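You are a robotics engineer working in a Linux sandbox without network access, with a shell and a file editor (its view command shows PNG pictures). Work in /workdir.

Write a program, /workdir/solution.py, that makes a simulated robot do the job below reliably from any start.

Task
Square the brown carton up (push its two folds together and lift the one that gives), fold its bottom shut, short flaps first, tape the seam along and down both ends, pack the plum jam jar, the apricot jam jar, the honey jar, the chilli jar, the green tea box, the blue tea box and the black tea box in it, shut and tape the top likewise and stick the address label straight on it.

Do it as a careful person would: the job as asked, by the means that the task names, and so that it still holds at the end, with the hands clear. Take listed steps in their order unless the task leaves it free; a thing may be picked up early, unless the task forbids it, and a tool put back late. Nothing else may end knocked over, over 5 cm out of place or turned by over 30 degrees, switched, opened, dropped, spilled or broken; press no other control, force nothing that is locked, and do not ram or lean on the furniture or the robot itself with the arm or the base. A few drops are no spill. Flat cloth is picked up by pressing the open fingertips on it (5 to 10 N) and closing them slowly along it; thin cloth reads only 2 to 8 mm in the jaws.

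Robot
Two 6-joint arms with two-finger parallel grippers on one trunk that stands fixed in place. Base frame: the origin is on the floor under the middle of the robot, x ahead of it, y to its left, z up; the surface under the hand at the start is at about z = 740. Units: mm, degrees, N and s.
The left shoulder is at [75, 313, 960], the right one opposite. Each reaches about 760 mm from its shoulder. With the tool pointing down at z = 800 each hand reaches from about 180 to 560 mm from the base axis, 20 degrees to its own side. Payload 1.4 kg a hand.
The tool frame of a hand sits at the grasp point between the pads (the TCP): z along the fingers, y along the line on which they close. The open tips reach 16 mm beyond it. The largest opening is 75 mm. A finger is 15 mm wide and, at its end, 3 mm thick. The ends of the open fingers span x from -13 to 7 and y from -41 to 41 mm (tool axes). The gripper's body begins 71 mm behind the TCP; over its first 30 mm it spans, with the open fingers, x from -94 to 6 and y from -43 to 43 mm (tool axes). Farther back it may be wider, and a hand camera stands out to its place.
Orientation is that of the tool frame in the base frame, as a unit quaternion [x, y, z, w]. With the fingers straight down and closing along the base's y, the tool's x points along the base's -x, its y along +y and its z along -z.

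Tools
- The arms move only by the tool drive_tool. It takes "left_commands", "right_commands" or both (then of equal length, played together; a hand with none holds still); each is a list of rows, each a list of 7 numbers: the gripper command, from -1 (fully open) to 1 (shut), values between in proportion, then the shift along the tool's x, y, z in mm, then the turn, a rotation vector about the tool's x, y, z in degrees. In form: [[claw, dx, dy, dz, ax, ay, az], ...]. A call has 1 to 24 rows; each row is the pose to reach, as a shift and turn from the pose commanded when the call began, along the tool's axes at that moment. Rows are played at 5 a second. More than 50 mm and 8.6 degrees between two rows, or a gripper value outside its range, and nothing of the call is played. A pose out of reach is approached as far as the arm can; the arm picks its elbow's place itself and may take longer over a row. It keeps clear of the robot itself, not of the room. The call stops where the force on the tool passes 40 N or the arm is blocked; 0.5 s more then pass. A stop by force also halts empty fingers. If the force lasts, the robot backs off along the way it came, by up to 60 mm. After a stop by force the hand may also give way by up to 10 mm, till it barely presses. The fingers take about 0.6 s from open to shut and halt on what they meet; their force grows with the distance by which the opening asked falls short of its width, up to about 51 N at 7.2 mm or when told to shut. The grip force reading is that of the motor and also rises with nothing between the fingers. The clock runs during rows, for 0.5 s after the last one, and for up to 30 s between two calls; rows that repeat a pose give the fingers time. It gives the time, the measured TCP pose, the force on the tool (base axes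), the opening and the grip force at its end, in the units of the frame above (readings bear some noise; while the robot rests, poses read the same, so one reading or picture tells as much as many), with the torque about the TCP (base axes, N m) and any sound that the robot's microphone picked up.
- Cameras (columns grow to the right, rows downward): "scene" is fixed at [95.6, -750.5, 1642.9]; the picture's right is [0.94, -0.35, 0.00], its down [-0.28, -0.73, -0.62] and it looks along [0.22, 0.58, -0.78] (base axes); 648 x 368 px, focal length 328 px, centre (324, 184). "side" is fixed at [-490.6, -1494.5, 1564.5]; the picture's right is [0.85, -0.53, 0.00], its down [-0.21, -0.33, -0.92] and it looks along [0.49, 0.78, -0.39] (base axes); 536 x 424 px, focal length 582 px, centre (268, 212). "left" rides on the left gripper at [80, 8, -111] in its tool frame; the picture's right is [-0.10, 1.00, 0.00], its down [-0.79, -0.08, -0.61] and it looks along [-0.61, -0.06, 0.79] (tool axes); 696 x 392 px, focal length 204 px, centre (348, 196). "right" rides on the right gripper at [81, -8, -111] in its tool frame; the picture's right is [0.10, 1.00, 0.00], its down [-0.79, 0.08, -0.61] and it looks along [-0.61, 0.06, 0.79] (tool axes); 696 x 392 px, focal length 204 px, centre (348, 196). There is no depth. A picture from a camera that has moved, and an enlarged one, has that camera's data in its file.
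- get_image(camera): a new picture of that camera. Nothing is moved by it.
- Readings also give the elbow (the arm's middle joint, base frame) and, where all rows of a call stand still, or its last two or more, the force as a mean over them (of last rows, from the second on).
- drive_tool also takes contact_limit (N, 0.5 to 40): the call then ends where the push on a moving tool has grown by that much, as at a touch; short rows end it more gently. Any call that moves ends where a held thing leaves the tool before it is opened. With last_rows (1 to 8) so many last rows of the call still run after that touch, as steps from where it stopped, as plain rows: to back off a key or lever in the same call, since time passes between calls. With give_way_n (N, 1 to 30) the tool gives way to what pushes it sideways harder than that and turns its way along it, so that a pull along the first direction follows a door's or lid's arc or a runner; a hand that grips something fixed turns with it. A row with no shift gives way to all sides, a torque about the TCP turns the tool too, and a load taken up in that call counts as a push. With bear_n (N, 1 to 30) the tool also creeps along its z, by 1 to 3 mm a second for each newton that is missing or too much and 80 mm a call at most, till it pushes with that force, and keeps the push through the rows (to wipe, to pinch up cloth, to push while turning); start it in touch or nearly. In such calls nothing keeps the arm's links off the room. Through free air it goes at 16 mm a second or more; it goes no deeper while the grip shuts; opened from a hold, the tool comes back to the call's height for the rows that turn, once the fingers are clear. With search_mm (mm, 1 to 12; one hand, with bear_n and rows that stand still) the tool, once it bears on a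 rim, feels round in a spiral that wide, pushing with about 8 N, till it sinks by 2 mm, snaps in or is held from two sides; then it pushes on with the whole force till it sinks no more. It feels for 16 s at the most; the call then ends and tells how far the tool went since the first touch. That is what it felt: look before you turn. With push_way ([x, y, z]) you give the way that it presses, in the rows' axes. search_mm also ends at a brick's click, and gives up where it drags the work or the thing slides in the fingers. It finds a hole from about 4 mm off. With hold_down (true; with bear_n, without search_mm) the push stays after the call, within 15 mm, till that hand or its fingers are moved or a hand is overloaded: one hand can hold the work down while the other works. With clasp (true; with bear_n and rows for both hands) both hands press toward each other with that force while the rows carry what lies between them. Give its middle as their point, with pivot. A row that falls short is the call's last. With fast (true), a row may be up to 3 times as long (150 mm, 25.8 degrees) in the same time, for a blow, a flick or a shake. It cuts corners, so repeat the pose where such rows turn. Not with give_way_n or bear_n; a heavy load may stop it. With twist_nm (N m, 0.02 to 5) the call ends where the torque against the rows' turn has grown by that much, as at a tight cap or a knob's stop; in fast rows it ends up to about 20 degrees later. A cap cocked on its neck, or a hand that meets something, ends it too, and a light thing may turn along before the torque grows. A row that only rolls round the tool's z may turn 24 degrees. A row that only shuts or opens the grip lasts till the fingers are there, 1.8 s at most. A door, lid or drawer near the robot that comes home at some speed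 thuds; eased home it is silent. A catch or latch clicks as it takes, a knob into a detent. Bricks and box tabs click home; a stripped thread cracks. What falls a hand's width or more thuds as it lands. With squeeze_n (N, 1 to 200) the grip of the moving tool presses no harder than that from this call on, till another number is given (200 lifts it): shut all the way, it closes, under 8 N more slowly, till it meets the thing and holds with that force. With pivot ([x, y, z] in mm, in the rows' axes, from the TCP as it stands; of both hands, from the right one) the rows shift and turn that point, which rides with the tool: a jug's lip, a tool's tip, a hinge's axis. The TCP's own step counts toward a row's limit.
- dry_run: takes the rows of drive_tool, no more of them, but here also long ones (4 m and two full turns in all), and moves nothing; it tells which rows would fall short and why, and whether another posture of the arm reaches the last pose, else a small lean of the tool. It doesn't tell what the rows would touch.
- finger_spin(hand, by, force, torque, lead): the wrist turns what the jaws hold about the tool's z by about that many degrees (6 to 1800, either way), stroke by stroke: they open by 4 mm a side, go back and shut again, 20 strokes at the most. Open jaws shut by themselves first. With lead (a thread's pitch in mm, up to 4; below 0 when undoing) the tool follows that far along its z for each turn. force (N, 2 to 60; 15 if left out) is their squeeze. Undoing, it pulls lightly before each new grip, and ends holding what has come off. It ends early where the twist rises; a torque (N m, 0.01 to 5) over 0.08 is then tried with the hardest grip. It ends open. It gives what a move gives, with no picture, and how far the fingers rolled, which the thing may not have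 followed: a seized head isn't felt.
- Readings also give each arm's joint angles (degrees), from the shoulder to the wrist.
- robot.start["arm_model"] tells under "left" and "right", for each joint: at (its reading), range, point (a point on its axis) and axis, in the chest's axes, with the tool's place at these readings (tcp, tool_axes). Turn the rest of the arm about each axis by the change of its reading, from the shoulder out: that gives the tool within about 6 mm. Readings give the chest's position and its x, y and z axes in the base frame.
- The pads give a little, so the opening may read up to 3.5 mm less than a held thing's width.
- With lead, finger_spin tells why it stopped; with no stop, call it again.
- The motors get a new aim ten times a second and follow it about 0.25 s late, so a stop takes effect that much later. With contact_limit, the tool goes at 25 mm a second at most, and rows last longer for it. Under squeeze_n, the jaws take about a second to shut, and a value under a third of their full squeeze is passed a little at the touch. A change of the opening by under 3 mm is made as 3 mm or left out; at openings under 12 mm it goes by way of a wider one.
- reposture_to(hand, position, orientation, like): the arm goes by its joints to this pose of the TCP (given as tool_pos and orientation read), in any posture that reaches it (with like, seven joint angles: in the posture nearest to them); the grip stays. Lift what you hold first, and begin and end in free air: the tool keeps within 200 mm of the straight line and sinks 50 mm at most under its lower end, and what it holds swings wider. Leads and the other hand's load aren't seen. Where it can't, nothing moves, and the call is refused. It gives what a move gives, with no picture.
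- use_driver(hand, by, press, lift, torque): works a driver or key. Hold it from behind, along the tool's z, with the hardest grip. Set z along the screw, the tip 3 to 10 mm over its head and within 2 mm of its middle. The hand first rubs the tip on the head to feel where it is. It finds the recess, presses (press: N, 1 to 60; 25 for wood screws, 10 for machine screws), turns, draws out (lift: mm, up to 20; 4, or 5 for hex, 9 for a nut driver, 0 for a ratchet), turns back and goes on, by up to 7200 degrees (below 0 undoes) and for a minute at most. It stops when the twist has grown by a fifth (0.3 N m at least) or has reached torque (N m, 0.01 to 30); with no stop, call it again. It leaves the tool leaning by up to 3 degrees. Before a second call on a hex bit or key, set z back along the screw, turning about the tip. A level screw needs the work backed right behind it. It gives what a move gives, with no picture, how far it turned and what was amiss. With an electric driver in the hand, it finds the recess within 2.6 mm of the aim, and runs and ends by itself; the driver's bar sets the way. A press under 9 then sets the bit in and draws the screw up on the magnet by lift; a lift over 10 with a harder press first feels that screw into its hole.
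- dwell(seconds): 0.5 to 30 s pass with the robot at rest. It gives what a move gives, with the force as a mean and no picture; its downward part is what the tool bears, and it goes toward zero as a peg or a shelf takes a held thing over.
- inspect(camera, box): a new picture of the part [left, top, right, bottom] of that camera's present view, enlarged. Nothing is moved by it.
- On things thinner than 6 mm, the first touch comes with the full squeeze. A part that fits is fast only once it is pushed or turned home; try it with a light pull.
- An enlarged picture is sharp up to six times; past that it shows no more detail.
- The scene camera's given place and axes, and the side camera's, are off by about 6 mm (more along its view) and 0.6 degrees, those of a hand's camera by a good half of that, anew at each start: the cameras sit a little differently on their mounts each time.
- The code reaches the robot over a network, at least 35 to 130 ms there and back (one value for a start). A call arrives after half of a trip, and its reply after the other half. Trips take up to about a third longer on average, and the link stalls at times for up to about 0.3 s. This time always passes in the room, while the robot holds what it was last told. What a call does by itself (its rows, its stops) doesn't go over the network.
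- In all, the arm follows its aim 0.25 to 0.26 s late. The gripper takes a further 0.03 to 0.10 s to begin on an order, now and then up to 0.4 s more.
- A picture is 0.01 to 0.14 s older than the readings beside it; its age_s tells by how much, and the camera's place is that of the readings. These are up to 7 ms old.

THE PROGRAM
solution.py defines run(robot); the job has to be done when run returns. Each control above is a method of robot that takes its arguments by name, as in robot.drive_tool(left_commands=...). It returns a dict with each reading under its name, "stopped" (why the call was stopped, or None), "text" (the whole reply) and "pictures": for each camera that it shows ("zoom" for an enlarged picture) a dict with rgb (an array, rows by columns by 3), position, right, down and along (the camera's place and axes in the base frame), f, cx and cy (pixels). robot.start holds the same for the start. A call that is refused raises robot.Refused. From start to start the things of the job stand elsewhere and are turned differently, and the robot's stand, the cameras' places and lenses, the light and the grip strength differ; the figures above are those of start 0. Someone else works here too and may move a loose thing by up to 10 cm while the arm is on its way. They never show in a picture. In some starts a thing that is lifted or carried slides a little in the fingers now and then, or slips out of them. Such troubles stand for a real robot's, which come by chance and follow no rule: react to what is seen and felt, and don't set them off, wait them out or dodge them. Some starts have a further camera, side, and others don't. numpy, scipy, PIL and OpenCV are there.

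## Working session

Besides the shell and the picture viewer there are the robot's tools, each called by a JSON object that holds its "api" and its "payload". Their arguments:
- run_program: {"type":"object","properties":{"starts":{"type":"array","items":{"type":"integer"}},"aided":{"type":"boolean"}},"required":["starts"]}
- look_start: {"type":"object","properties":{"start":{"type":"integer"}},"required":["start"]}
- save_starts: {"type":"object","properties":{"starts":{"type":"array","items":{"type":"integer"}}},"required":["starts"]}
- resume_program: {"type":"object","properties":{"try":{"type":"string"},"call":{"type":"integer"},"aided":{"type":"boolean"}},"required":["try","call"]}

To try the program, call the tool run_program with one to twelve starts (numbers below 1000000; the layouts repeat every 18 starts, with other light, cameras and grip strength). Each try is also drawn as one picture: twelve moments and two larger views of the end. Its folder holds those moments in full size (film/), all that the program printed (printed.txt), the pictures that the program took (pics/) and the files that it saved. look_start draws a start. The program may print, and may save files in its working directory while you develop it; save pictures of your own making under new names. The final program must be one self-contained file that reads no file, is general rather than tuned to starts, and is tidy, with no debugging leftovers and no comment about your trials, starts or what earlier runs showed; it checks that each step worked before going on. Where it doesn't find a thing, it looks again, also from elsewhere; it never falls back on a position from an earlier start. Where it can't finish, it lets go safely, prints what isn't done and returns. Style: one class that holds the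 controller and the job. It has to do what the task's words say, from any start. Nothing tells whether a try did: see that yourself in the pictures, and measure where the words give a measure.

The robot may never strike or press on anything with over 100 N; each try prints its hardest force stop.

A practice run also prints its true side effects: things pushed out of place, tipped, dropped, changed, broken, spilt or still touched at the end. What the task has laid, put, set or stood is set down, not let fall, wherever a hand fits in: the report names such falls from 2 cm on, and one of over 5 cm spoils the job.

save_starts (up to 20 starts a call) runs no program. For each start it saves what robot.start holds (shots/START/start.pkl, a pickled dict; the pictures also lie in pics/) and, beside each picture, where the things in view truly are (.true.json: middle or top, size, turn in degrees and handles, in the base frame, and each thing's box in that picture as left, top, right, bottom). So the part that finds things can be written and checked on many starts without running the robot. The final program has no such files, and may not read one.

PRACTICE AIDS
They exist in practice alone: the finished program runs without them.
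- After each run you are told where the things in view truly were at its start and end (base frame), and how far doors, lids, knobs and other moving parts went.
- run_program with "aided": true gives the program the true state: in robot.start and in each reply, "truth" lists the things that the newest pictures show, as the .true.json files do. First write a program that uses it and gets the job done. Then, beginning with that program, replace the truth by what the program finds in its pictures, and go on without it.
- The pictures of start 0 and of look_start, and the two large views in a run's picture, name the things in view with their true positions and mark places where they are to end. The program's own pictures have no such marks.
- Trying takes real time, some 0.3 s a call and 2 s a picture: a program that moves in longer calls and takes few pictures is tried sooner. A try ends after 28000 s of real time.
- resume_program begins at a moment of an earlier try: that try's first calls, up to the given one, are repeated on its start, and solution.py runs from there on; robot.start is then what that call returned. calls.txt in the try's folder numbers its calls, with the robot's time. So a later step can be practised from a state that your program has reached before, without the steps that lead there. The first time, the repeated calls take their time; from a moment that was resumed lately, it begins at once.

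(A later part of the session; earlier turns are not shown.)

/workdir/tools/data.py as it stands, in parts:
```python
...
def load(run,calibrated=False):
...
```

```bash
cd /workdir; cat src/g_carton.py src/h_tape.py src/i_label.py src/j_job.py src/dev.py src/mk.sh
```

```text
    # ------------------------------------------------------------ opening and turning the carton

    def square_up(self):
        """Push the folds together, lift the right one, and bend the tube past square so that it stays."""
        carton, was = self.carton, self.carton.x
        self.site = (was, 0)
        self.approach(brace(220, 150), lifter(-215, 150), hold=2)
        self.find_carton(*self.arms, views=[self.photo(arm) for arm in self.arms])
        if length(carton.x[:2] - was[:2]) > 20:
            raise RuntimeError("the carton is not where it was")
        self.site = (carton.x, 0)
        self.work(brace(213, 15), lifter(-215, 20), settle=1)
        self.work(brace(213, -6), lifter(-215, 3), step=5)
        self.work(brace(207, -6, 5), lifter(-207, 3, 5 * Y), step=6)
        for stages, step, hold in (([(7, 7)], 8, 0), ([(7, 26)], 8, 3), ([(12, 24), (18, 18), (25, 13)], 10, 0),
                                   ([(35, 9), (45, 7)], 14, 0)):
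            self.work([brace(207, -6, push) for _, push in stages], [lifting(*stage) for stage in stages],
                      step=step, hold=hold)
        left, right = (self.pose(arm) for arm in self.arms)
        if length(left.p + 16 * left.R[:, 2] - right.p - 16 * right.R[:, 2]) > 404:
            self.work([brace(213, -6)] * 2, [lifting(25, 0), lifter(-215, 10)], step=10)
            raise RuntimeError("the carton doesn't open")
        stages = (60, 5), (75, 4), (90, 4)
        self.work([brace(207, -6, push) for _, push in stages], [lifting(*stage) for stage in stages], step=14)
        self.work(brace(207, 15, 0, 30, -15), step=8)
        self.work([brace(145, 12, 0, 35, -15), brace(80, 8, 0, 60, -15)],
                  [lifter(y, 160, lean=20, x=-20) for y in (-100, -160)], step=10)
        self.work(right=[overbending(angle) for angle in range(90, 146, 5)], step=12)
        self.wait(30)
        self.work(right=[overbending(angle) for angle in range(140, 69, -10)], step=20)
        self.work([brace(125, 30, 0, 60, -15), brace(145, 230)], [lifter(-245, 200, lean=20, x=-20)] * 2)
        carton.x, carton.stance = np.r_[shifted(carton.x, 0, -37), np.zeros(5)], LYING
        self.find_carton(*self.arms, flaps=3)
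        if abs(carton.x[3]) > 15:
            raise RuntimeError("the carton doesn't stay square")

    def clasp(self, x, height, half, pitch, push=6, lean=42):
        """Take the carton between both hands' shut fingers, at a place whose y runs from right hand to left."""
        def both(*stages):
            return [[moved(clasping(arm.side, half + off, tilt, force, lean), lift * Z, force=arm.side * force * Y)
                     for off, lift, tilt, force in stages] for arm in self.arms]

        self.site = (x, height)
        self.approach(*[way[0] for way in both((55, 110, max(pitch, 55), 0))])
        self.work(*both((25, 20, pitch, 0), (20, 0, pitch, 0)), hold=2, settle=1)
        self.work(*both((0, 0, pitch, 0), (0, 0, pitch, push)), step=8, hold=2)

    def bring(self, stages, half, push=6, lean=42):
        """Lead the clasped carton through (place, height, pitch) stages, then let go of it."""
        self.go(*[[placed(clasping(arm.side, half, pitch, push, lean), x, height) for x, height, pitch in stages]
                  for arm in self.arms], step=12, turn=3.5, hold=1)
        x, height, pitch = stages[-1]
        self.site = (x, height)
        self.work(*[[clasping(arm.side, half + off, pitch, 0, lean) for off in (0, 25)] for arm in self.arms], step=10)
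        self.work(*[moved(clasping(arm.side, half + 70, 72, 0, lean), 60 * Z) for arm in self.arms])

    def tumble(self, start, low, goal, high, half, pitches):
        """Lift the carton off-centre between two fingertips, so that it swings down by a quarter turn."""
        self.clasp(start, low, half, pitches[0])
        stages = [(start[:3] + (goal - start[:3]) * t, high * sin(90 * t) + low * cos(90 * t) + 14,
                   pitches[0] + (pitches[1] - pitches[0]) * t) for t in np.linspace(0, 1, 9)]
        self.bring(stages + [(goal, high + 4, pitches[1]), (goal, high - 3, pitches[1])], half)

    def stand_bottom_up(self):
        carton, goal = self.carton, self.spot("folding")
        self.tumble(shifted(carton.x, -30), 90, goal, 166.5, 122, (32, 95))
        carton.x, carton.stance = np.r_[goal, np.zeros(5)], BOTTOM_UP
        self.find_carton(*self.arms)

    def turn_upright(self):
        carton, goal = self.carton, self.spot("turning")
        if carton.stance is BOTTOM_UP:
            self.tumble(shifted(carton.x, 0, 45, -90), 123, goal, 165, 87, (60, 95))
            carton.x, carton.stance = np.r_[shifted(goal, 13, 0, 90), np.zeros(5)], ON_END
            self.find_carton(*self.arms)
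        goal = goal - (20, 0, 0)
        self.tumble(shifted(carton.x, 0, 33, -90), 120, goal, 84, 87, (25, 102))
        carton.x, carton.stance = np.r_[shifted(goal, 0, 0, 90), np.zeros(5)], UPRIGHT
        self.find_carton(*self.arms)

    def drag_to(self, name):
        """Slide the open, upright carton to a spot by its far flap."""
        carton, goal = self.carton, self.spot(name)
        for _ in range(3):
            start = carton.x[:3]
            if length(start[:2] - goal[:2]) < 18 and abs(start[2] - goal[2]) < 6:
                return
            self.site = (start, 102.5)
            self.approach(dragging(49, 70))
            self.work(dragging(49, 40), settle=1)
            self.work(dragging(49), step=15)
            self.jaws(self.left, SHUT)
            self.go([placed(dragging(SHUT), start + (goal - start) * t, 102.5) for t in np.linspace(.2, 1, 5)],
                    step=15, turn=4, settle=1)
            self.site = (goal, 102.5)
            self.jaws(self.left, 26)
            self.work(dragging(26, 70))
            self.shift_carton(goal)
            self.find_carton(*self.arms)
        raise RuntimeError("the carton doesn't slide into place")

    def shift_carton(self, x):
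        """Note the carton's new place; what is packed goes along."""
        self.goods = [good for good in self.goods if not good.packed]
        self.carton.x = np.r_[x, self.carton.x[3:]]

    # ------------------------------------------------------------ folding

    def crease_short_flaps(self, height, right, most):
        """Bend both short flaps past shut and hold them there, so that they spring back only a little."""
        def both(angles, push=0, off=0):
            return [[flap(angle, min(max(angle, 0) / 10, push), off) for angle in angles] for flap in (left_flap, right)]

        self.site = (self.carton.x, height)
        self.approach(moved(left_flap(-15, 0, 25), 70 * Z), moved(right(-15, 0, 15), 70 * Z))
        self.work(left_flap(-15, 0, 15), right(-15, 0, 10), hold=1, settle=1)
        self.work(*both(np.linspace(0, 48, 5), 4.5), step=15, hold=1)
        self.work(*both(np.linspace(60, most, 5), 4.5), step=15, hold=1)
        self.wait(20)
        self.work(*both((100, 85, 70, 52), off=6))
        self.work(moved(left_flap(52, 0, 6), vec(0, 35, 70)), moved(right(52, 0, 6), 40 * Z))

    def hold_short_flaps(self, rest, push):
        """The left hand pushes its flap down until the right hand has both."""
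        self.work(keeping(rest, 0, 15), wedge(rest, 0, 25))
        self.work([keeping(rest + 5), keeping(80, 4), keeping(100, 4.5)], step=10, hold=1)
        self.settle(self.right)
        self.work(right=[wedge(rest), wedge(75, 3), wedge(85, 3.5), wedge(93, 3.5)], step=8, hold=1)
        pressing = [wedge(100 if push > 6 else 91)._replace(force=vec(0, 1.2, -force)) for force in np.linspace(5.5, push, 3)]
        self.work([keeping(92, 1), keeping(85, 0, 8), moved(keeping(85, 0, 8), vec(0, 65, 55))], pressing, step=15)

    def free_short_flaps(self):
        self.work(right=[wedge(93), wedge(93, grip=26), wedge(93, grip=SHUT), wedge(93, 0, 75, SHUT)])

    def pinch_flap(self, flap):
        self.work(pinching(flap, 0, 60, back=60), settle=1)
        self.work(pinching(flap, 0, 60), step=15)
        if not 1 < self.jaws(self.left, SHUT) < 8:
            raise RuntimeError("the left hand has missed a long flap")
        self.work([pinching(flap, angle, push=4) for angle in (0, 15, 30, 42)], step=10, turn=4, hold=1)

    def shut_far_flap(self, first):
        stages = [(first, 0)] + [stage for stage in ((8, 6), (20, 7), (33, 7), (45, 7), (60, 7), (75, 8), (86, 9), (90, 18))
                                 if stage[0] > first]
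        self.work([sweeping(FAR, *stage) for stage in stages], step=8, hold=1)
        self.work(right=[holding(90), holding(90, 0, 30), moved(holding(90, 0, 70), vec(-50, -90, 0))])
        self.carton.x[4:] = 90
        self.find_carton(self.right)
        if self.carton.x[6:].min() < 75:
            raise RuntimeError("the long flaps are not shut")

    def fold_bottom(self):
        """Short flaps, then long flaps, which the left hand keeps shut. The near one also steers the carton."""
        start, goal = self.carton.x[:3], self.spot("taping")
        self.crease_short_flaps(187, right_flap, 112)
        self.carton.x[4:6] = 70
        self.find_carton(*self.arms)
        start = self.carton.x[:3]
        self.site = (start, 187)
        self.approach(keeping(65, 0, 60), wedge(65, 0, 70))
        self.hold_short_flaps(65, 5.5)
        self.pinch_flap(NEAR)
        self.free_short_flaps()
        self.go(*[[placed(pose, start + (goal - start) * t, 187) for t in np.linspace(0, 1, 7)[1:]]
                  for pose in (pinching(NEAR, 42, push=2), wedge(93, 0, 75, SHUT))], step=12, turn=3, hold=2)
        self.shift_carton(goal)
        self.site = (goal, 187)
        self.work([pinching(NEAR, angle, push=4) for angle in (55, 65, 72)], step=10, turn=4, hold=1)
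        self.work(right=holding(72, 0, 30), settle=1)
        self.work(right=[holding(72), holding(72, 6)], step=10, hold=1)
        self.work(pinching(NEAR, 70, 15), hold=2)
        self.work([pinching(NEAR, 66, 15, back=25), pinching(NEAR, 60, 15, back=60)])
        self.work(right=[holding(80, 7), holding(90, 11)], step=8, hold=1)
        self.pinch_flap(FAR)
        self.work([pinching(FAR, angle, push=4) for angle in (55, 65, 72)], step=10, turn=4, hold=1)
        self.wait(10)
        self.work([pinching(FAR, angle, push=2) for angle in (60, 45)], step=10, turn=5)
        self.work(pinching(FAR, 42, 26), hold=2)
        self.work(pinching(FAR, 42, 26, back=60))
        self.work([moved(sweeping(FAR, 38, 0, 35), vec(6, y, 0)) for y in (70, 0)], settle=1)
        self.shut_far_flap(38)

    def fold_top(self):
        """Likewise on the packed carton, which is heavy enough for the long flaps to be pushed over."""
        self.crease_short_flaps(102.5, right_top_flap, 106)
        self.hold_short_flaps(60, 11)
        self.work([sweeping(NEAR, 0, 0, 50, 12), sweeping(NEAR, 0, 0, 0, 12)], settle=1)
        self.work([sweeping(NEAR, *stage) for stage in ((0, 0), (8, 6), (20, 8), (33, 8), (45, 8), (54, 8))],
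                  step=8, hold=2)
        self.free_short_flaps()
        self.work([sweeping(NEAR, *stage) for stage in ((62, 9), (75, 10), (88, 11))], step=8, hold=1)
        self.work(right=holding(88, 0, 30), settle=1)
        self.work(right=[holding(88), holding(90, 14)], step=10, hold=1)
        self.work([sweeping(NEAR, 88), sweeping(NEAR, 88, 0, 100), sweeping(FAR, 0, 0, 50, 12),
                   sweeping(FAR, 0, 0, 0, 12)], settle=1)
        self.shut_far_flap(0)

    # ------------------------------------------------------------ the tape gun

    def gun_room(self, places, grip):
        """The right hand's room at the gun's handle, for each place of the gun."""
        poses = [placed(grip, x, GUN_HEIGHT) for x in places]
        blocks = self.surroundings() + self.things(self.gun)
        return np.minimum(self.room(self.right, poses, blocks, 49),
                          self.room(self.right, [moved(pose, 45 * Z) for pose in poses], blocks, 49))

    def parking(self):
        """A place out of the way where the hand can take the gun by either grip."""
        places = vec(*product(range(200, 560, 20), range(-640, -200, 20), [*range(-140, -30, 10), *range(30, 141, 10)]))
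        balls = places[:, None, :] * (1, 1, 0) + GUN_BALLS[:, :3] @ rot(Z, places[:, 2]).transpose(0, 2, 1)
        balls = np.dstack([balls + Z * (TABLE + GUN_HEIGHT), np.broadcast_to(GUN_BALLS[:, 3], balls.shape[:2])])
        free = np.min([gap(balls, block).min(1) for block in self.things(self.gun) + self.reserved()], 0)
        keep = self.on_table(balls[:, 4:], 8).all(1) & (free > 12)
        places, balls, free = places[keep], balls[keep], free[keep]
        merit = np.min([free, self.gun_room(places, MOVING_GRIP), self.gun_room(places, TAPING_GRIP)], 0)
        best = np.argsort(-merit)[:150]
        swept = self.swept(self.right)[None]
        passing = self.apart(balls[best], swept).min(1) if swept.size else merit[best]
        if np.minimum(merit[best], passing).max(initial=0) < 4:
            raise RuntimeError("there is no place for the tape gun")
        return places[best[np.minimum(merit[best], passing).argmax()]]

    def take_gun(self, grip):
        arm, gun = self.right, self.gun
        was = gun.x
        self.move(arm, self.reachable(arm, backed(placed(grip, was, GUN_HEIGHT), 80, grip=60)), hold=2)
        self.find_gun([self.photo(arm)])
        if length(gun.x[:2] - was[:2]) > 25:
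            raise RuntimeError("the tape gun is not where it was")
        pose = placed(grip, gun.x, GUN_HEIGHT)
        self.drive(arm, backed(pose, 40, grip=49), step=20, settle=1)
        gun.grip = grip
        self.take(arm, gun, pose, 23, 200, np.c_[place([GUN_BALLS[:, :3] + Z * GUN_HEIGHT], gun.x)[0], GUN_BALLS[:, 3]],
                  weight=GUN_WEIGHT, centre=(GUN_CENTRE - grip.p) @ grip.R, point=(ROLLER - grip.p) @ grip.R)

    def lay_gun(self, x):
        arm, gun = self.right, self.gun
        self.move(arm, moved(placed(gun.grip, x, GUN_HEIGHT), 45 * Z), step=20)
        self.put(arm, placed(gun.grip, x, GUN_HEIGHT), 28)
        gun.x = x

    def move_gun(self, x):
        """Lay the gun at a place, by a grip that the hand can reach at both ends."""
        grip = max((MOVING_GRIP, TAPING_GRIP), key=lambda grip: self.gun_room([self.gun.x, x], grip).min())
        self.take_gun(grip)
        self.lay_gun(x)
        self.find_gun([self.photo(self.right)])

    def park_gun(self):
        if self.gun_room([self.gun.x], TAPING_GRIP)[0] < 4 or self.leeway(gun_blocks(self.gun.x), self.right).min() < 0:
            self.move_gun(self.parking())

    def tape(self, height):
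        """Roll the tape up one end wall, along the seam and down the other, and cut it there."""
        arm, gun = self.right, self.gun

        def roll(*stages, **options):
            self.work(right=[rolling(gun.grip, *stage) for stage in stages], **{"step": 8, "hold": 1, **options})

        def roller():
            p, R = self.pose(arm)[:2]
            return (p + R @ arm.point - (*self.carton.x[:2], TABLE + height)) @ rot(Z, self.carton.x[2])

        self.take_gun(TAPING_GRIP)
        self.site, self.heard = (self.carton.x, height), []
        self.approach(right=rolling(gun.grip, -200, 50, 85), step=20)
        roll((-175, -20, 92), (-150, -46, 94), step=20, settle=2)
        roll((-130, -46, 94), (-130, -46, 94, 6.5 * Y), (-130, -46, 94, 6.5 * Y), (-130, -10, 94, 6.5 * Y))
        for z in range(-5, 40, 5):
            roll((-130, z, 94, 2 * Y))
            if roller()[1] > -119:
                break
        roll((-112, 16, 92), (-110, 14, 92, -6.5 * Z), step=6)
        roll((-60, 14, 86, -8 * Z), (-15, 14, 84, -10 * Z))
        self.work([sweeping(FAR, 90), sweeping(FAR, 90, 0, 25), moved(anchoring(30), 25 * Y), anchoring(10)])
        self.work([anchoring(0), anchoring(0, 15)], step=8, hold=1)
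        roll((60, 14, 62, -8 * Z), (108, 14, 45, -6.5 * Z), turn=3)
        roll((112, 14, 42), (130, 14, 42), (138, 0, 42), (134, -10, 42))
        roll((131, -10, 42, -6.5 * Y), (131, -10, 42, -6.5 * Y), (131, -46, 40, -6.5 * Y))
        roll((131, -46, 58, -3 * Y), turn=3)
        roll((140, -50, 58), (180, -50, 58))
        roll((180, 50, 62), (60, 50, 80), (-170, 50, 90), step=20)
        self.work([anchoring(0), anchoring(40)])
        self.rest(self.left)
        self.lay_gun(gun.x)
        self.find_carton(*self.arms)
        if self.carton.x[6:].min() < 75:
            raise RuntimeError("the tape doesn't hold the flaps")

    # ------------------------------------------------------------ the label

    def turn_for_label(self, home):
        """Slide the shut carton round until its seam runs across, clear of the gun's own place."""
        carton = self.carton
        start = carton.x[:3]
        goal = vec(max(420, self.table.near + 115), max(-50, shifted(home, 126, 28)[1] + 215), 8)
        self.clasp(start, 60, 124, 75, 9, 24)
        self.bring([(start + (goal - start) * t, 60, 75) for t in np.linspace(0, 1, 7)[1:]], 124, 9, 24)
        self.shift_carton(goal)
        self.find_carton(*self.arms)

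    def take_label(self):
        arm, label = self.right, self.label
        self.find_label(self.views_of(label_shape(label.x)[0].mean(0), [arm], 2, 260, (55, 90)))
        self.site = (label.x, FEEDER_HEIGHT)
        pitches = np.arange(35, 66, 5)
        room = self.room(arm, [placed(on_label(-39, 2, pitch), *self.site) for pitch in pitches], self.surroundings())
        pitch = pitches[np.minimum(room, 12).argmax()]
        self.approach(right=on_label(-95, 25, pitch, 49))
        self.work(right=on_label(-70, 2, pitch, 49), settle=1)
        self.work(right=on_label(-39, 2, pitch, 49), step=10, settle=1)
        self.jaws(arm, SHUT, 20)
        self.work(right=[on_label(-60, 6, pitch), on_label(-110, 25, pitch), on_label(-120, 110, pitch)], step=8)
        self.carry(arm, vec(*product((-25, 25), (0,), (25, 70, 110), (20,))))

    def stick_label(self):
        """Lay the label's far end on the near flap, press it on, let go, and dab the rest down."""
        arm = self.right
        self.site = (shifted(self.carton.x, -42, 0, 90), 102.5)
        self.approach(dabbing(120, 80), on_label(-12, 120, 35))
        self.work(right=on_label(-12, 80, 35), settle=2)
        self.work(right=on_label(-12, 64, 35), step=5)
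        self.work(right=[on_label(x, z, 35) for x, z in ((-24, 45), (-32, 25), (-36, 12), (-38, 4))], step=8, hold=1)
        self.work(dabbing(45, 20), settle=1)
        self.work([dabbing(45, 0), dabbing(45, 0, 8)], step=8, hold=1)
        self.jaws(arm, 14)
        self.carry(arm)
        self.work(right=[backed(on_label(-38, 4, 35, 14), back) for back in (15, 40)], step=6)
        self.work(right=moved(backed(on_label(-38, 4, 35, 14), 100), 30 * Z))
        stops = 45, 20, -5, -28, -48
        for a, b in zip(stops, stops[1:]):
            self.work([dabbing(a, 0), dabbing(a, 12), dabbing(b, 12), dabbing(b, 0), dabbing(b, 0, 8)], step=10, hold=1)
        self.work([dabbing(stops[-1], 0), dabbing(stops[-1], 70)])

    # ------------------------------------------------------------ the job

    def recover(self, arms):
        """Free the hands after trouble: what they still hold goes back, what they lost is looked for."""
        for arm in arms:
            lost = arm.held if arm.held and self.width(arm) < arm.girth - 6 else None
            if lost:
                arm.held = None
                self.carry(arm)
            if not arm.held and self.width(arm) < 20:
                self.jaws(arm, 25)
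            self.drive(arm, self.reachable(arm, moved(backed(arm.aim, 25), 25 * Z)), step=15, hold=1)
            self.resume(arm)
            if arm.held:
                self.move(arm, self.reachable(arm, moved(arm.source, 45 * Z, grip=SHUT)), step=20)
                self.put(arm, arm.source, 22)
            elif lost is self.gun and lost:
                self.gun.x = vec(*arm.aim.p[:2], self.gun.x[2])
                self.find_gun(self.views_of(vec(*arm.aim.p[:2], TABLE), [arm], 3), 250)
            elif lost:
                self.goods.remove(lost)
        self.rest(*arms)

    def attempt(self, step, arms, *arguments):
        """Do a step; after trouble, free the given hands and try again."""
        for tries_left in (3, 2, 1, 0):
            try:
                return step(*arguments)
            except RuntimeError as trouble:
                if not tries_left:
                    raise
                print(f"Trying again: {trouble}.")
                self.recover(arms)

    def open_carton(self):
        self.park_gun()
        self.rest(self.right)
        self.make_room()
        self.square_up()

    def steps(self):
        both, right = self.arms, [self.right]
        yield "finding the things", self.survey
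        home = self.gun.x
        yield "squaring the carton up", lambda: self.attempt(self.open_carton, both)
        yield "standing it bottom up", self.stand_bottom_up
        yield "folding the bottom", self.fold_bottom
        yield "taping the bottom", lambda: self.tape(187)
        yield "turning it upright", self.turn_upright
        yield "sliding it to the goods", lambda: self.drag_to("packing")
        yield "packing", self.pack
        yield "sliding it back", lambda: self.drag_to("closing")
        yield "folding the top", self.fold_top
        yield "taping the top", lambda: self.tape(102.5)
        yield "turning it for the label", lambda: self.turn_for_label(home)
        yield "putting the tape gun back", lambda: self.attempt(self.move_gun, right, home)
        yield "taking the label", self.take_label
        yield "sticking the label on", self.stick_label
        yield "drawing the hands back", lambda: self.rest(*both)


# ================= development harness (not part of the final program)
import pickle, traceback
np.set_printoptions(precision=1, suppress=True, linewidth=200)
class Dev(Packer):
    def __init__(s, robot, state=None):
        s.n = 0; s.truth = {}; s.shots = []; s.loud = True
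        if state:
            d = pickle.loads(bytes.fromhex(state)); s.__dict__.update(d); s.robot = robot; s.reply = robot.start; s.shots = []
        else: super().__init__(robot)
        s.note(robot.start)
    def note(s, r):
        for t in r.get('truth') or []: s.truth[t['name']] = t
    def call(s, control, **kw):
        s.n += 1; r = super().call(control, **kw); s.note(r)
        if control in ('drive_tool', 'dwell', 'reposture_to'):
            for l in r['text'].split('\n'):
                if l.strip() and not l.startswith(('left_', 'right_', 'chest', 'time', 'left joints', 'right joints')) and l.replace('heard:', '').replace('rip', '').strip(', '): print('  ##', s.n, l[:200])
        return r
    def photo(s, arm):
        v = super().photo(arm)
        s.shots.append(dict(n=s.n, hand=arm.name, q=v.q, f=v.f, middle=v.middle, robot=[(a.name, q, w) for a, q, w in v.robot], errors=[a.errors.copy() for a in s.arms], tag=getattr(s, 'tag', ''),
                            truth={k: {a: t[a] for a in ('centre', 'top', 'yaw', 'tilt', 'now', 'handles') if a in t} for k, t in s.truth.items()}, fresh=[t['name'] for t in s.reply.get('truth') or []],
                            carton=s.carton and (s.carton.x, s.carton.stance and tuple(s.carton.stance)), table=s.table and dict(vars(s.table))))
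        return v
    def mark(s, name):
        d = {k: v for k, v in vars(s).items() if k not in ('robot', 'reply', 'shots')}
        open(f'state_{name}.txt', 'w').write(f'{s.n} ' + pickle.dumps(d).hex())
    def save(s):
        pickle.dump(dict(shots=s.shots, camera=[tuple(a.camera[:2]) for a in s.arms], truth=s.truth), open('shots.pkl', 'wb'))
    def show(s, tag='', arms=None):
        for a in arms or s.arms:
            p, R = s.pose(a)[:2]
            print(f"[{s.n}] {tag} t={s.reply['time']:.0f} {a.name[0]} p={p} e={p - a.aim.p} r={rotvec(R @ a.aim.R.T)} F={vec(*s.reply[a.name + '_wrist_force'])} w={s.width(a)} q={s.joints(a).round().astype(int)}")
def run(robot):
    d = Dev(robot, globals().get('STATE'))
    try: main(d)
    except Exception: print(traceback.format_exc()[-1500:]); d.show('FAIL')
    d.save(); print(' ' * 2500)
#!/bin/bash
# mk.sh final | mk.sh MAINFILE [run state]
cd /workdir; cat src/[a-k]_*.py > solution.py
if [ "$1" = final ]; then cat src/z_run.py >> solution.py; exit; fi
cat src/dev.py >> solution.py
if [ -n "$2" ]; then f=$(ls runs/$2*/state_$3.txt); echo "STATE='$(cut -d' ' -f2 $f)'" >> solution.py; echo "resume $(dirname $f) call $(cut -d' ' -f1 $f)"; fi
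cat $1 >> solution.py
```

```bash
cd /workdir; ls tools; cat tools/fake.py tools/data.py tools/last.sh tools/lay.py; cat /tmp/m.py; cat tools/label.py
```

```text
ba.py
ba2.py
ba3.py
ba4.py
ba5.py
data.py
fake.py
fit0.py
fit1.py
fit2.py
fit3.py
flap.py
flip.py
gun.py
gun2.py
kin.py
label.py
last.sh
lay.py
lib.py
lib_old.py
mk.sh
mont.py
off.py
pack.py
pin.py
rect.py
sq.py
summ.py
tape.py
topviews.py
turn.py
"""offline stand-in robot: perfect tracking, blank pictures"""
import sys,pickle,numpy as np; sys.path.insert(0,'/workdir'); sys.path.insert(0,'/workdir/tools')
from solution import *
from lay import layout
class Fake:
    class Refused(Exception): pass
    def __init__(s,i):
        s.start=dict(pickle.load(open(f'/workdir/shots/{i}/start.pkl','rb'))); s.start['truth']=list(layout(i).values()); s.r=dict(s.start); s.r['truth']=[]; s.t=0
        s.mount={}
        for h in('left','right'):
            R=Rotation.from_quat(s.r[h+'_orientation']).as_matrix(); c=s.start['pictures'][h]; s.mount[h]=(R.T@(c['position']-s.r[h+'_tool_pos']),R.T@camera_axes(c))
    def drive_tool(s,**kw):
        s.r=dict(s.r); s.r['text']=''
        for h in('left','right'):
            if h+'_commands' in kw:
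                rows=kw[h+'_commands']; assert len(rows)<=24; row=rows[-1]; R=Rotation.from_quat(s.r[h+'_orientation'])
                s.r[h+'_tool_pos']=s.r[h+'_tool_pos']+R.apply(row[1:4]); s.r[h+'_orientation']=(R*Rotation.from_rotvec(row[4:],degrees=True)).as_quat(); s.r[h+'_gripper_width']=(1-row[0])*37.5
        s.t+=len(rows)*.2+.6; s.r['time']=s.t; return s.r
    def dwell(s,seconds): s.t+=seconds; s.r['text']=''; return s.r
    def pic(s,h):
        R=Rotation.from_quat(s.r[h+'_orientation']).as_matrix(); c=dict(s.start['pictures'][h]); A=R@s.mount[h][1]
        c.update(position=s.r[h+'_tool_pos']+R@s.mount[h][0],right=A[:,0],down=A[:,1],along=A[:,2]); return c
    def get_image(s,camera): return dict(s.r,pictures={camera:s.pic(camera)})
    def inspect(s,camera,box): return dict(s.r,pictures={'zoom':s.pic(camera)})
import sys,pickle,glob,numpy as np; sys.path.insert(0,'/workdir'); sys.path.insert(0,'/workdir/tools')
from fake import *
from PIL import Image
def load(run,calibrated=False):
    D=pickle.load(open(f'/workdir/runs/{run}/shots.pkl','rb')); files=[f for f in sorted(glob.glob(f'/workdir/runs/{run}/pics/*.png')) if '/000_' not in f]
    files=files[-len(D['shots']):]
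    d=Dev(Fake(int(run.split('start')[1])%18)); d.truth=D['truth']
    for a,c in zip(d.arms,D['camera']): a.camera=Pose(*c)
    V=[]
    for s,f in zip(D['shots'],files):
        if calibrated:
            for a,e in zip(d.arms,s['errors']): a.errors=e
        v=SimpleNamespace(arm=getattr(d,s['hand']),q=s['q'],f=s['f'],middle=s['middle'],rgb=np.asarray(Image.open(f).convert('RGB')),robot=[(getattr(d,n),q,w) for n,q,w in s['robot']],tag=s['tag'],s=s,file=f)
        V.append(d.develop(d.aim_camera(v)))
    return d,V
def mont(ims,cols,scale,out='/workdir/view/a.png'):
    ims=[Image.fromarray(i if i.dtype==np.uint8 else (np.clip(i,0,1)*255).astype('uint8')).convert('RGB') for i in ims]; w,h=int(ims[0].width*scale),int(ims[0].height*scale)
    M=Image.new('RGB',(w*cols,h*-(-len(ims)//cols)))
    for k,i in enumerate(ims): M.paste(i.resize((w,h),Image.LANCZOS),(k%cols*w,k//cols*h))
    M.save(out)
#!/bin/bash
# usage: last.sh [cols scale glob]
cd /workdir; R=$(ls -dt runs/*/ | head -1); echo $R; date +%T; grep -v '^ *$' $R/printed.txt | cut -c1-${W:-260} | tail -${N:-70}
rm -f view/a.png; F=$(ls $R/pics/*${3}*.png 2>/dev/null| grep -v /000_ | tail -${K:-16}); [ -n "$F" ] && python3 tools/mont.py view/a.png ${1:-4} ${2:-0.7} $F
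import json,glob,numpy as np
def layout(i):
    T={}
    for f in glob.glob(f'/workdir/shots/{i}/pics/*.true.json'):
        for t in json.load(open(f))['things']: T[t['name']]=t
    return T
if __name__=='__main__':
  for i in range(18):
    T=layout(i); g=T.get('red tape gun'); l=T.get('address label'); c=T.get('brown carton'); n=T.get('brown carton inside')
    f=lambda p:'%4d,%4d'%tuple(p[:2])
    print(i,'C',c and f(c['centre'])+' %d'%c['yaw'],'| G',g and f(g['handles'][0])+' %d'%g['yaw'],'| L',l and f(l['centre'])+' %d'%l['yaw'],'|',' '.join(f(t['centre']).replace(' ','') for k,t in T.items() if k.endswith(('jar','box'))))
def main(d):
    L,R=d.arms
    for a in (R,L): d.move(a,d.rest_pose(a)._replace(grip=SHUT),hold=2)
    d.tag='rest'; d.photo(L); d.photo(R)
    t=d.truth['brown carton inside']; v=level(t['yaw']+90.); u=np.cross(Z,v); O=vec(*t['top'])+44.6*v; C=O-85*u; C[2]=750
    d.edge=O[0]-200
    for a in (R,L):
        d.tag='cal'; d.photos(a,C,290,12,spread=True,steep=48); d.show('cal',[a])
        d.tag='survey'
        if a is R: d.photos(a,vec(d.edge+220,-430,760),360,3,steep=55)
        else: d.photos(a,vec(d.edge+230,330,760),380,5,steep=50)
        d.rest(a)
    d.show('end')
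def label_pose(tipc,a,phi,psi=0,roll=1,g=1):
    dd=rot(Z,psi)@a; z=dd*cos(phi)-Z*sin(phi)
    return tipc-16*z,frame(z,roll*np.cross(Z,dd)),g
def shift(d,C1,yaw1,F=9,z=55):
    C,u,v=upright(d); y0=np.degrees(np.arctan2(v[1],v[0]))
    both=lambda *L:{h:[clasp(h,C+(C1-C)*t+Z*(z+dz),rot(Z,y0+(yaw1-y0)*t)@Y,75,gap,f,half=122,lean=30) for t,dz,gap,f in L] for h in H}
    d.move(**{h:w[0] for h,w in both((0,90,30,0)).items()})
    d.go(**both((0,0,18,0)),settle=1,quiet=True); d.go(**both((0,0,0,0),(0,0,0,F)),step=8,hold=1)
    d.go(**both(*[(t,0,0,F) for t in np.linspace(0,1,7)[1:]]),step=12,turn=3,hold=1)
    d.go(**both((1,0,0,0),(1,0,20,0),(1,110,40,0)),quiet=True)
def stick(d,look,th=35):
    C,u,v=upright(d); P=lambda a,b,c:C+a*u+b*v+(102.5+c)*Z
    Lp=lambda a,c,g=1:label_pose(P(a,-42,c),u,th,g=g)
    RP=frame(-Z*cos(30)-u*sin(30),u); press=lambda a,z,F=0,w=44:tip(P(a,-42,z),RP,1-w/37.5,-F*Z)
    d.move(right=Lp(-12,110),left=press(110,70)); d.go(right=Lp(-12,80),settle=2); look('over')
    d.go(right=Lp(-12,64),step=5); look('touch')
    d.go(right=[Lp(-24,45),Lp(-32,25)],step=8); look('mid')
    d.go(right=[Lp(-36,12),Lp(-38,4)],step=8,hold=1); look('low'); d.mark('low')
    d.go(left=press(45,20),settle=1,quiet=True); d.go(left=[press(45,0),press(45,0,8)],step=8,hold=1); look('pressed')
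    d.jaws('right',1-14/37.5,squeeze_n=200); look('open')
    p,R,_=Lp(-38,4); d.go(right=(p-R[:,2]*15,R),step=5); look('back15'); d.go(right=(p-R[:,2]*40,R),step=8); look('back40'); d.go(right=(p-R[:,2]*100+Z*30,R),quiet=True); d.mark('free')
    last=45
    for a in(20,-5,-28,-48):
        d.go(left=[press(last,0),press(last,12),press(a,12),press(a,0),press(a,0,8)],step=10,hold=1,quiet=True); last=a; look(a)
    d.go(left=[press(last,0),press(last,60),press(150,100)],quiet=True); look('done')
```

```bash
cd /workdir; python3 tools/lay.py; ls runs | tail -8; ls runs/063_start18; python3 - <<'E'
import pickle
D=pickle.load(open('/workdir/runs/063_start18/shots.pkl','rb'))
for k,t in D['truth'].items(): print(t)
E
```

```text
0 C  340, -42 -74 | G None | L  339,-590 -91 | 339,149 302,310 528,221 422,285 441,155 619,256 574,5
1 C None | G None | L  413,-355 -90 | 213,329 521,484 236,524 415,521 472,347 248,419 352,324
2 C  463, 120 -90 | G None | L  513,-405 -90 | 420,466 299,348 637,310 461,327 546,477 309,432 541,305
3 C  433,  60 -69 | G  399,-276 -10 | L  502,-470 -82 | 577,293 367,268 648,29 445,300 702,288 409,435 600,420
4 C  352,  57 -67 | G None | L  575,-469 -109 | 350,286 279,425 551,308 605,229 582,391 441,355 454,469
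5 C  422, 103 -85 | G None | L  466,-423 -110 | 363,280 374,532 360,376 446,463 550,292 444,362 555,452
6 C  402, -50 -75 | G None | L  400,-599 -92 | 447,350 338,151 434,145 620,211 277,284 560,71 411,245
7 C  406,  73 -84 | G None | L  443,-494 -55 | 402,344 382,265 503,375 545,247 468,256 669,217 648,313
8 C  460,   5 -79 | G None | L  558,-545 -124 | 401,357 406,225 493,258 735,208 531,401 565,302 633,183
9 C  394,  58 -81 | G None | L  540,-483 -63 | 442,315 352,262 725,286 485,451 629,154 588,372 351,364
10 C None | G None | L  561,-427 -99 | 373,320 401,516 674,235 374,409 749,303 610,432 471,311
11 C  363,  70 -90 | G None | L  413,-455 -90 | 265,231 247,410 244,335 457,430 403,331 482,348 575,246
12 C  376,  16 -85 | G None | L  369,-512 -110 | 199,187 191,31 370,303 470,205 375,422 248,299 298,209
13 C  463, 120 -90 | G None | L  513,-405 -90 | 370,307 459,485 683,284 640,175 649,94 625,387 533,327
14 C None | G None | L  563,-405 -90 | 390,351 368,451 540,272 695,157 752,257 489,421 679,366
15 C  463,  70 -90 | G None | L  513,-455 -90 | 343,237 340,377 478,342 429,412 541,331 631,294 644,83
16 C  364, 111 -71 | G None | L  421,-445 -94 | 413,388 387,463 369,288 287,365 517,362 582,191 451,553
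17 C  487,  93 -103 | G None | L  444,-462 -93 | 324,286 441,319 424,409 590,366 292,94 547,285 677,331
060_start15
061_start15
063_start18
063_start19
063_start20
063_start21
063_start22
063_start23
calls.txt
film
film.png
pics
printed.txt
shots.pkl
solution.py
{'name': 'brown carton', 'centre': [340.0, -42.0, 742.0], 'size': [240.0, 101.0, 4.0], 'yaw': -74.0, 'tilt': 0, 'foot_top_z': [740.0, 743.0]}
{'name': 'plum jam jar', 'centre': [339.0, 149.0, 771.0], 'size': [46.0, 46.0, 62.0], 'yaw': -44.0, 'tilt': 0, 'foot_top_z': [740.0, 802.0]}
{'name': 'brown carton inside', 'top': [297.0, -54.0, 828.0], 'size': [228.0, 158.0], 'yaw': -74.0}
{'name': 'apricot jam jar', 'centre': [302.0, 310.0, 771.0], 'size': [46.0, 46.0, 62.0], 'yaw': 149.0, 'tilt': 0, 'foot_top_z': [740.0, 802.0]}
{'name': 'honey jar', 'centre': [528.0, 222.0, 771.0], 'size': [46.0, 46.0, 62.0], 'yaw': 53.0, 'tilt': 0, 'foot_top_z': [740.0, 802.0]}
{'name': 'chilli jar', 'centre': [422.0, 285.0, 771.0], 'size': [46.0, 46.0, 62.0], 'yaw': -80.0, 'tilt': 0, 'foot_top_z': [740.0, 802.0]}
{'name': 'green tea box', 'centre': [441.0, 155.0, 774.0], 'size': [52.0, 40.0, 68.0], 'yaw': -108.0, 'tilt': 0, 'foot_top_z': [740.0, 808.0]}
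{'name': 'blue tea box', 'centre': [619.0, 256.0, 774.0], 'size': [52.0, 40.0, 68.0], 'yaw': 93.0, 'tilt': 0, 'foot_top_z': [740.0, 808.0]}
{'name': 'black tea box', 'centre': [574.0, 5.0, 774.0], 'size': [52.0, 40.0, 68.0], 'yaw': -152.0, 'tilt': 0, 'foot_top_z': [740.0, 808.0]}
{'name': 'address label', 'centre': [339.0, -589.0, 815.0], 'size': [76.0, 114.0, 0.0], 'yaw': -91.0, 'tilt': 0, 'foot_top_z': [814.0, 816.0]}
{'name': 'brown carton left bottom flap', 'centre': [244.0, -33.0, 749.0], 'handles': [[218.0, -69.0, 750.0]], 'moves': 'turns', 'axis': [0.27, -0.96, 0.03], 'pivot': [285.0, -21.0, 749.0], 'now': 0.0, 'shut_open': [90.0, 0.0]}
{'name': 'brown carton front bottom flap', 'centre': [249.0, -68.0, 742.0], 'handles': [[205.0, -40.0, 742.0]], 'moves': 'turns', 'axis': [-0.27, 0.96, 0.0], 'pivot': [291.0, -56.0, 742.0], 'now': 0.0, 'shut_open': [90.0, 0.0]}
{'name': 'brown carton left wall', 'centre': [330.0, -8.0, 749.0], 'moves': 'turns', 'axis': [-0.96, -0.27, 0.0], 'pivot': [353.0, -90.0, 750.0], 'now': 2.0, 'shut_open': [90.0, 0.0]}
{'name': 'yellow t-shirt', 'centre': [418.0, 593.0, 777.0], 'corners': [[319.0, 522.0, 748.0], [368.0, 492.0, 749.0], [536.0, 641.0, 753.0], [463.0, 692.0, 747.0]], 'top_z': 856.0, 'own_corners': [[423.0, 514.0, 746.0], [415.0, 586.0, 746.0], [517.0, 642.0, 746.0], [341.0, 538.0, 746.0]], 'lies_open': 0.21, 'neck': [441.0, 677.0, 750.0]}
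{'name': 'brown carton back bottom flap', 'centre': [296.0, -231.0, 752.0], 'handles': [[273.0, -278.0, 752.0]], 'moves': 'turns', 'axis': [0.27, -0.96, 0.0], 'pivot': [337.0, -219.0, 752.0], 'now': 0.0, 'shut_open': [90.0, 0.0]}
{'name': 'washing basket', 'centre': [428.0, 590.0, 780.0], 'size': [300.0, 215.0, 80.0], 'yaw': 0.0, 'tilt': 0, 'foot_top_z': [740.0, 820.0]}
{'name': 'brown carton right bottom flap', 'centre': [309.0, -264.0, 745.0], 'handles': [[268.0, -247.0, 744.0]], 'moves': 'turns', 'axis': [-0.27, 0.96, -0.03], 'pivot': [350.0, -252.0, 745.0], 'now': -0.0, 'shut_open': [90.0, 0.0]}
{'name': 'brown carton right wall', 'centre': [396.0, -240.0, 745.0], 'moves': 'turns', 'axis': [-0.96, -0.27, 0.0], 'pivot': [372.0, -158.0, 743.0], 'now': 2.0, 'shut_open': [90.0, 0.0]}
{'name': 'brown carton back wall', 'centre': [386.0, -206.0, 752.0], 'moves': 'turns', 'axis': [-0.96, -0.27, 0.0], 'pivot': [419.0, -321.0, 750.0], 'now': 178.0, 'shut_open': [90.0, 0.0]}
{'name': 'red tape gun', 'centre': [446.0, -397.0, 769.0], 'size': [307.0, 125.0, 58.0], 'yaw': 8.0, 'tilt': 0, 'foot_top_z': [740.0, 798.0], 'handles': [[356.0, -427.0, 769.0]]}
{'name': 'brown carton back top flap', 'centre': [476.0, -180.0, 752.0], 'handles': [[510.0, -171.0, 752.0]], 'moves': 'turns', 'axis': [-0.27, 0.96, 0.0], 'pivot': [435.0, -192.0, 752.0], 'now': 0.0, 'shut_open': [90.0, 0.0]}
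{'name': 'brown carton front top flap', 'centre': [430.0, -17.0, 742.0], 'handles': [[463.0, -7.0, 742.0]], 'moves': 'turns', 'axis': [0.27, -0.96, 0.0], 'pivot': [388.0, -28.0, 742.0], 'now': 0.0, 'shut_open': [90.0, 0.0]}
{'name': 'brown carton left top flap', 'centre': [417.0, 16.0, 749.0], 'handles': [[450.0, 26.0, 749.0]], 'moves': 'turns', 'axis': [-0.27, 0.96, -0.03], 'pivot': [375.0, 4.0, 749.0], 'now': 0.0, 'shut_open': [90.0, 0.0]}
{'name': 'label feeder', 'centre': [365.0, -590.0, 777.0], 'size': [120.0, 118.0, 75.0], 'yaw': -91.0, 'tilt': 0, 'foot_top_z': [740.0, 815.0]}
```

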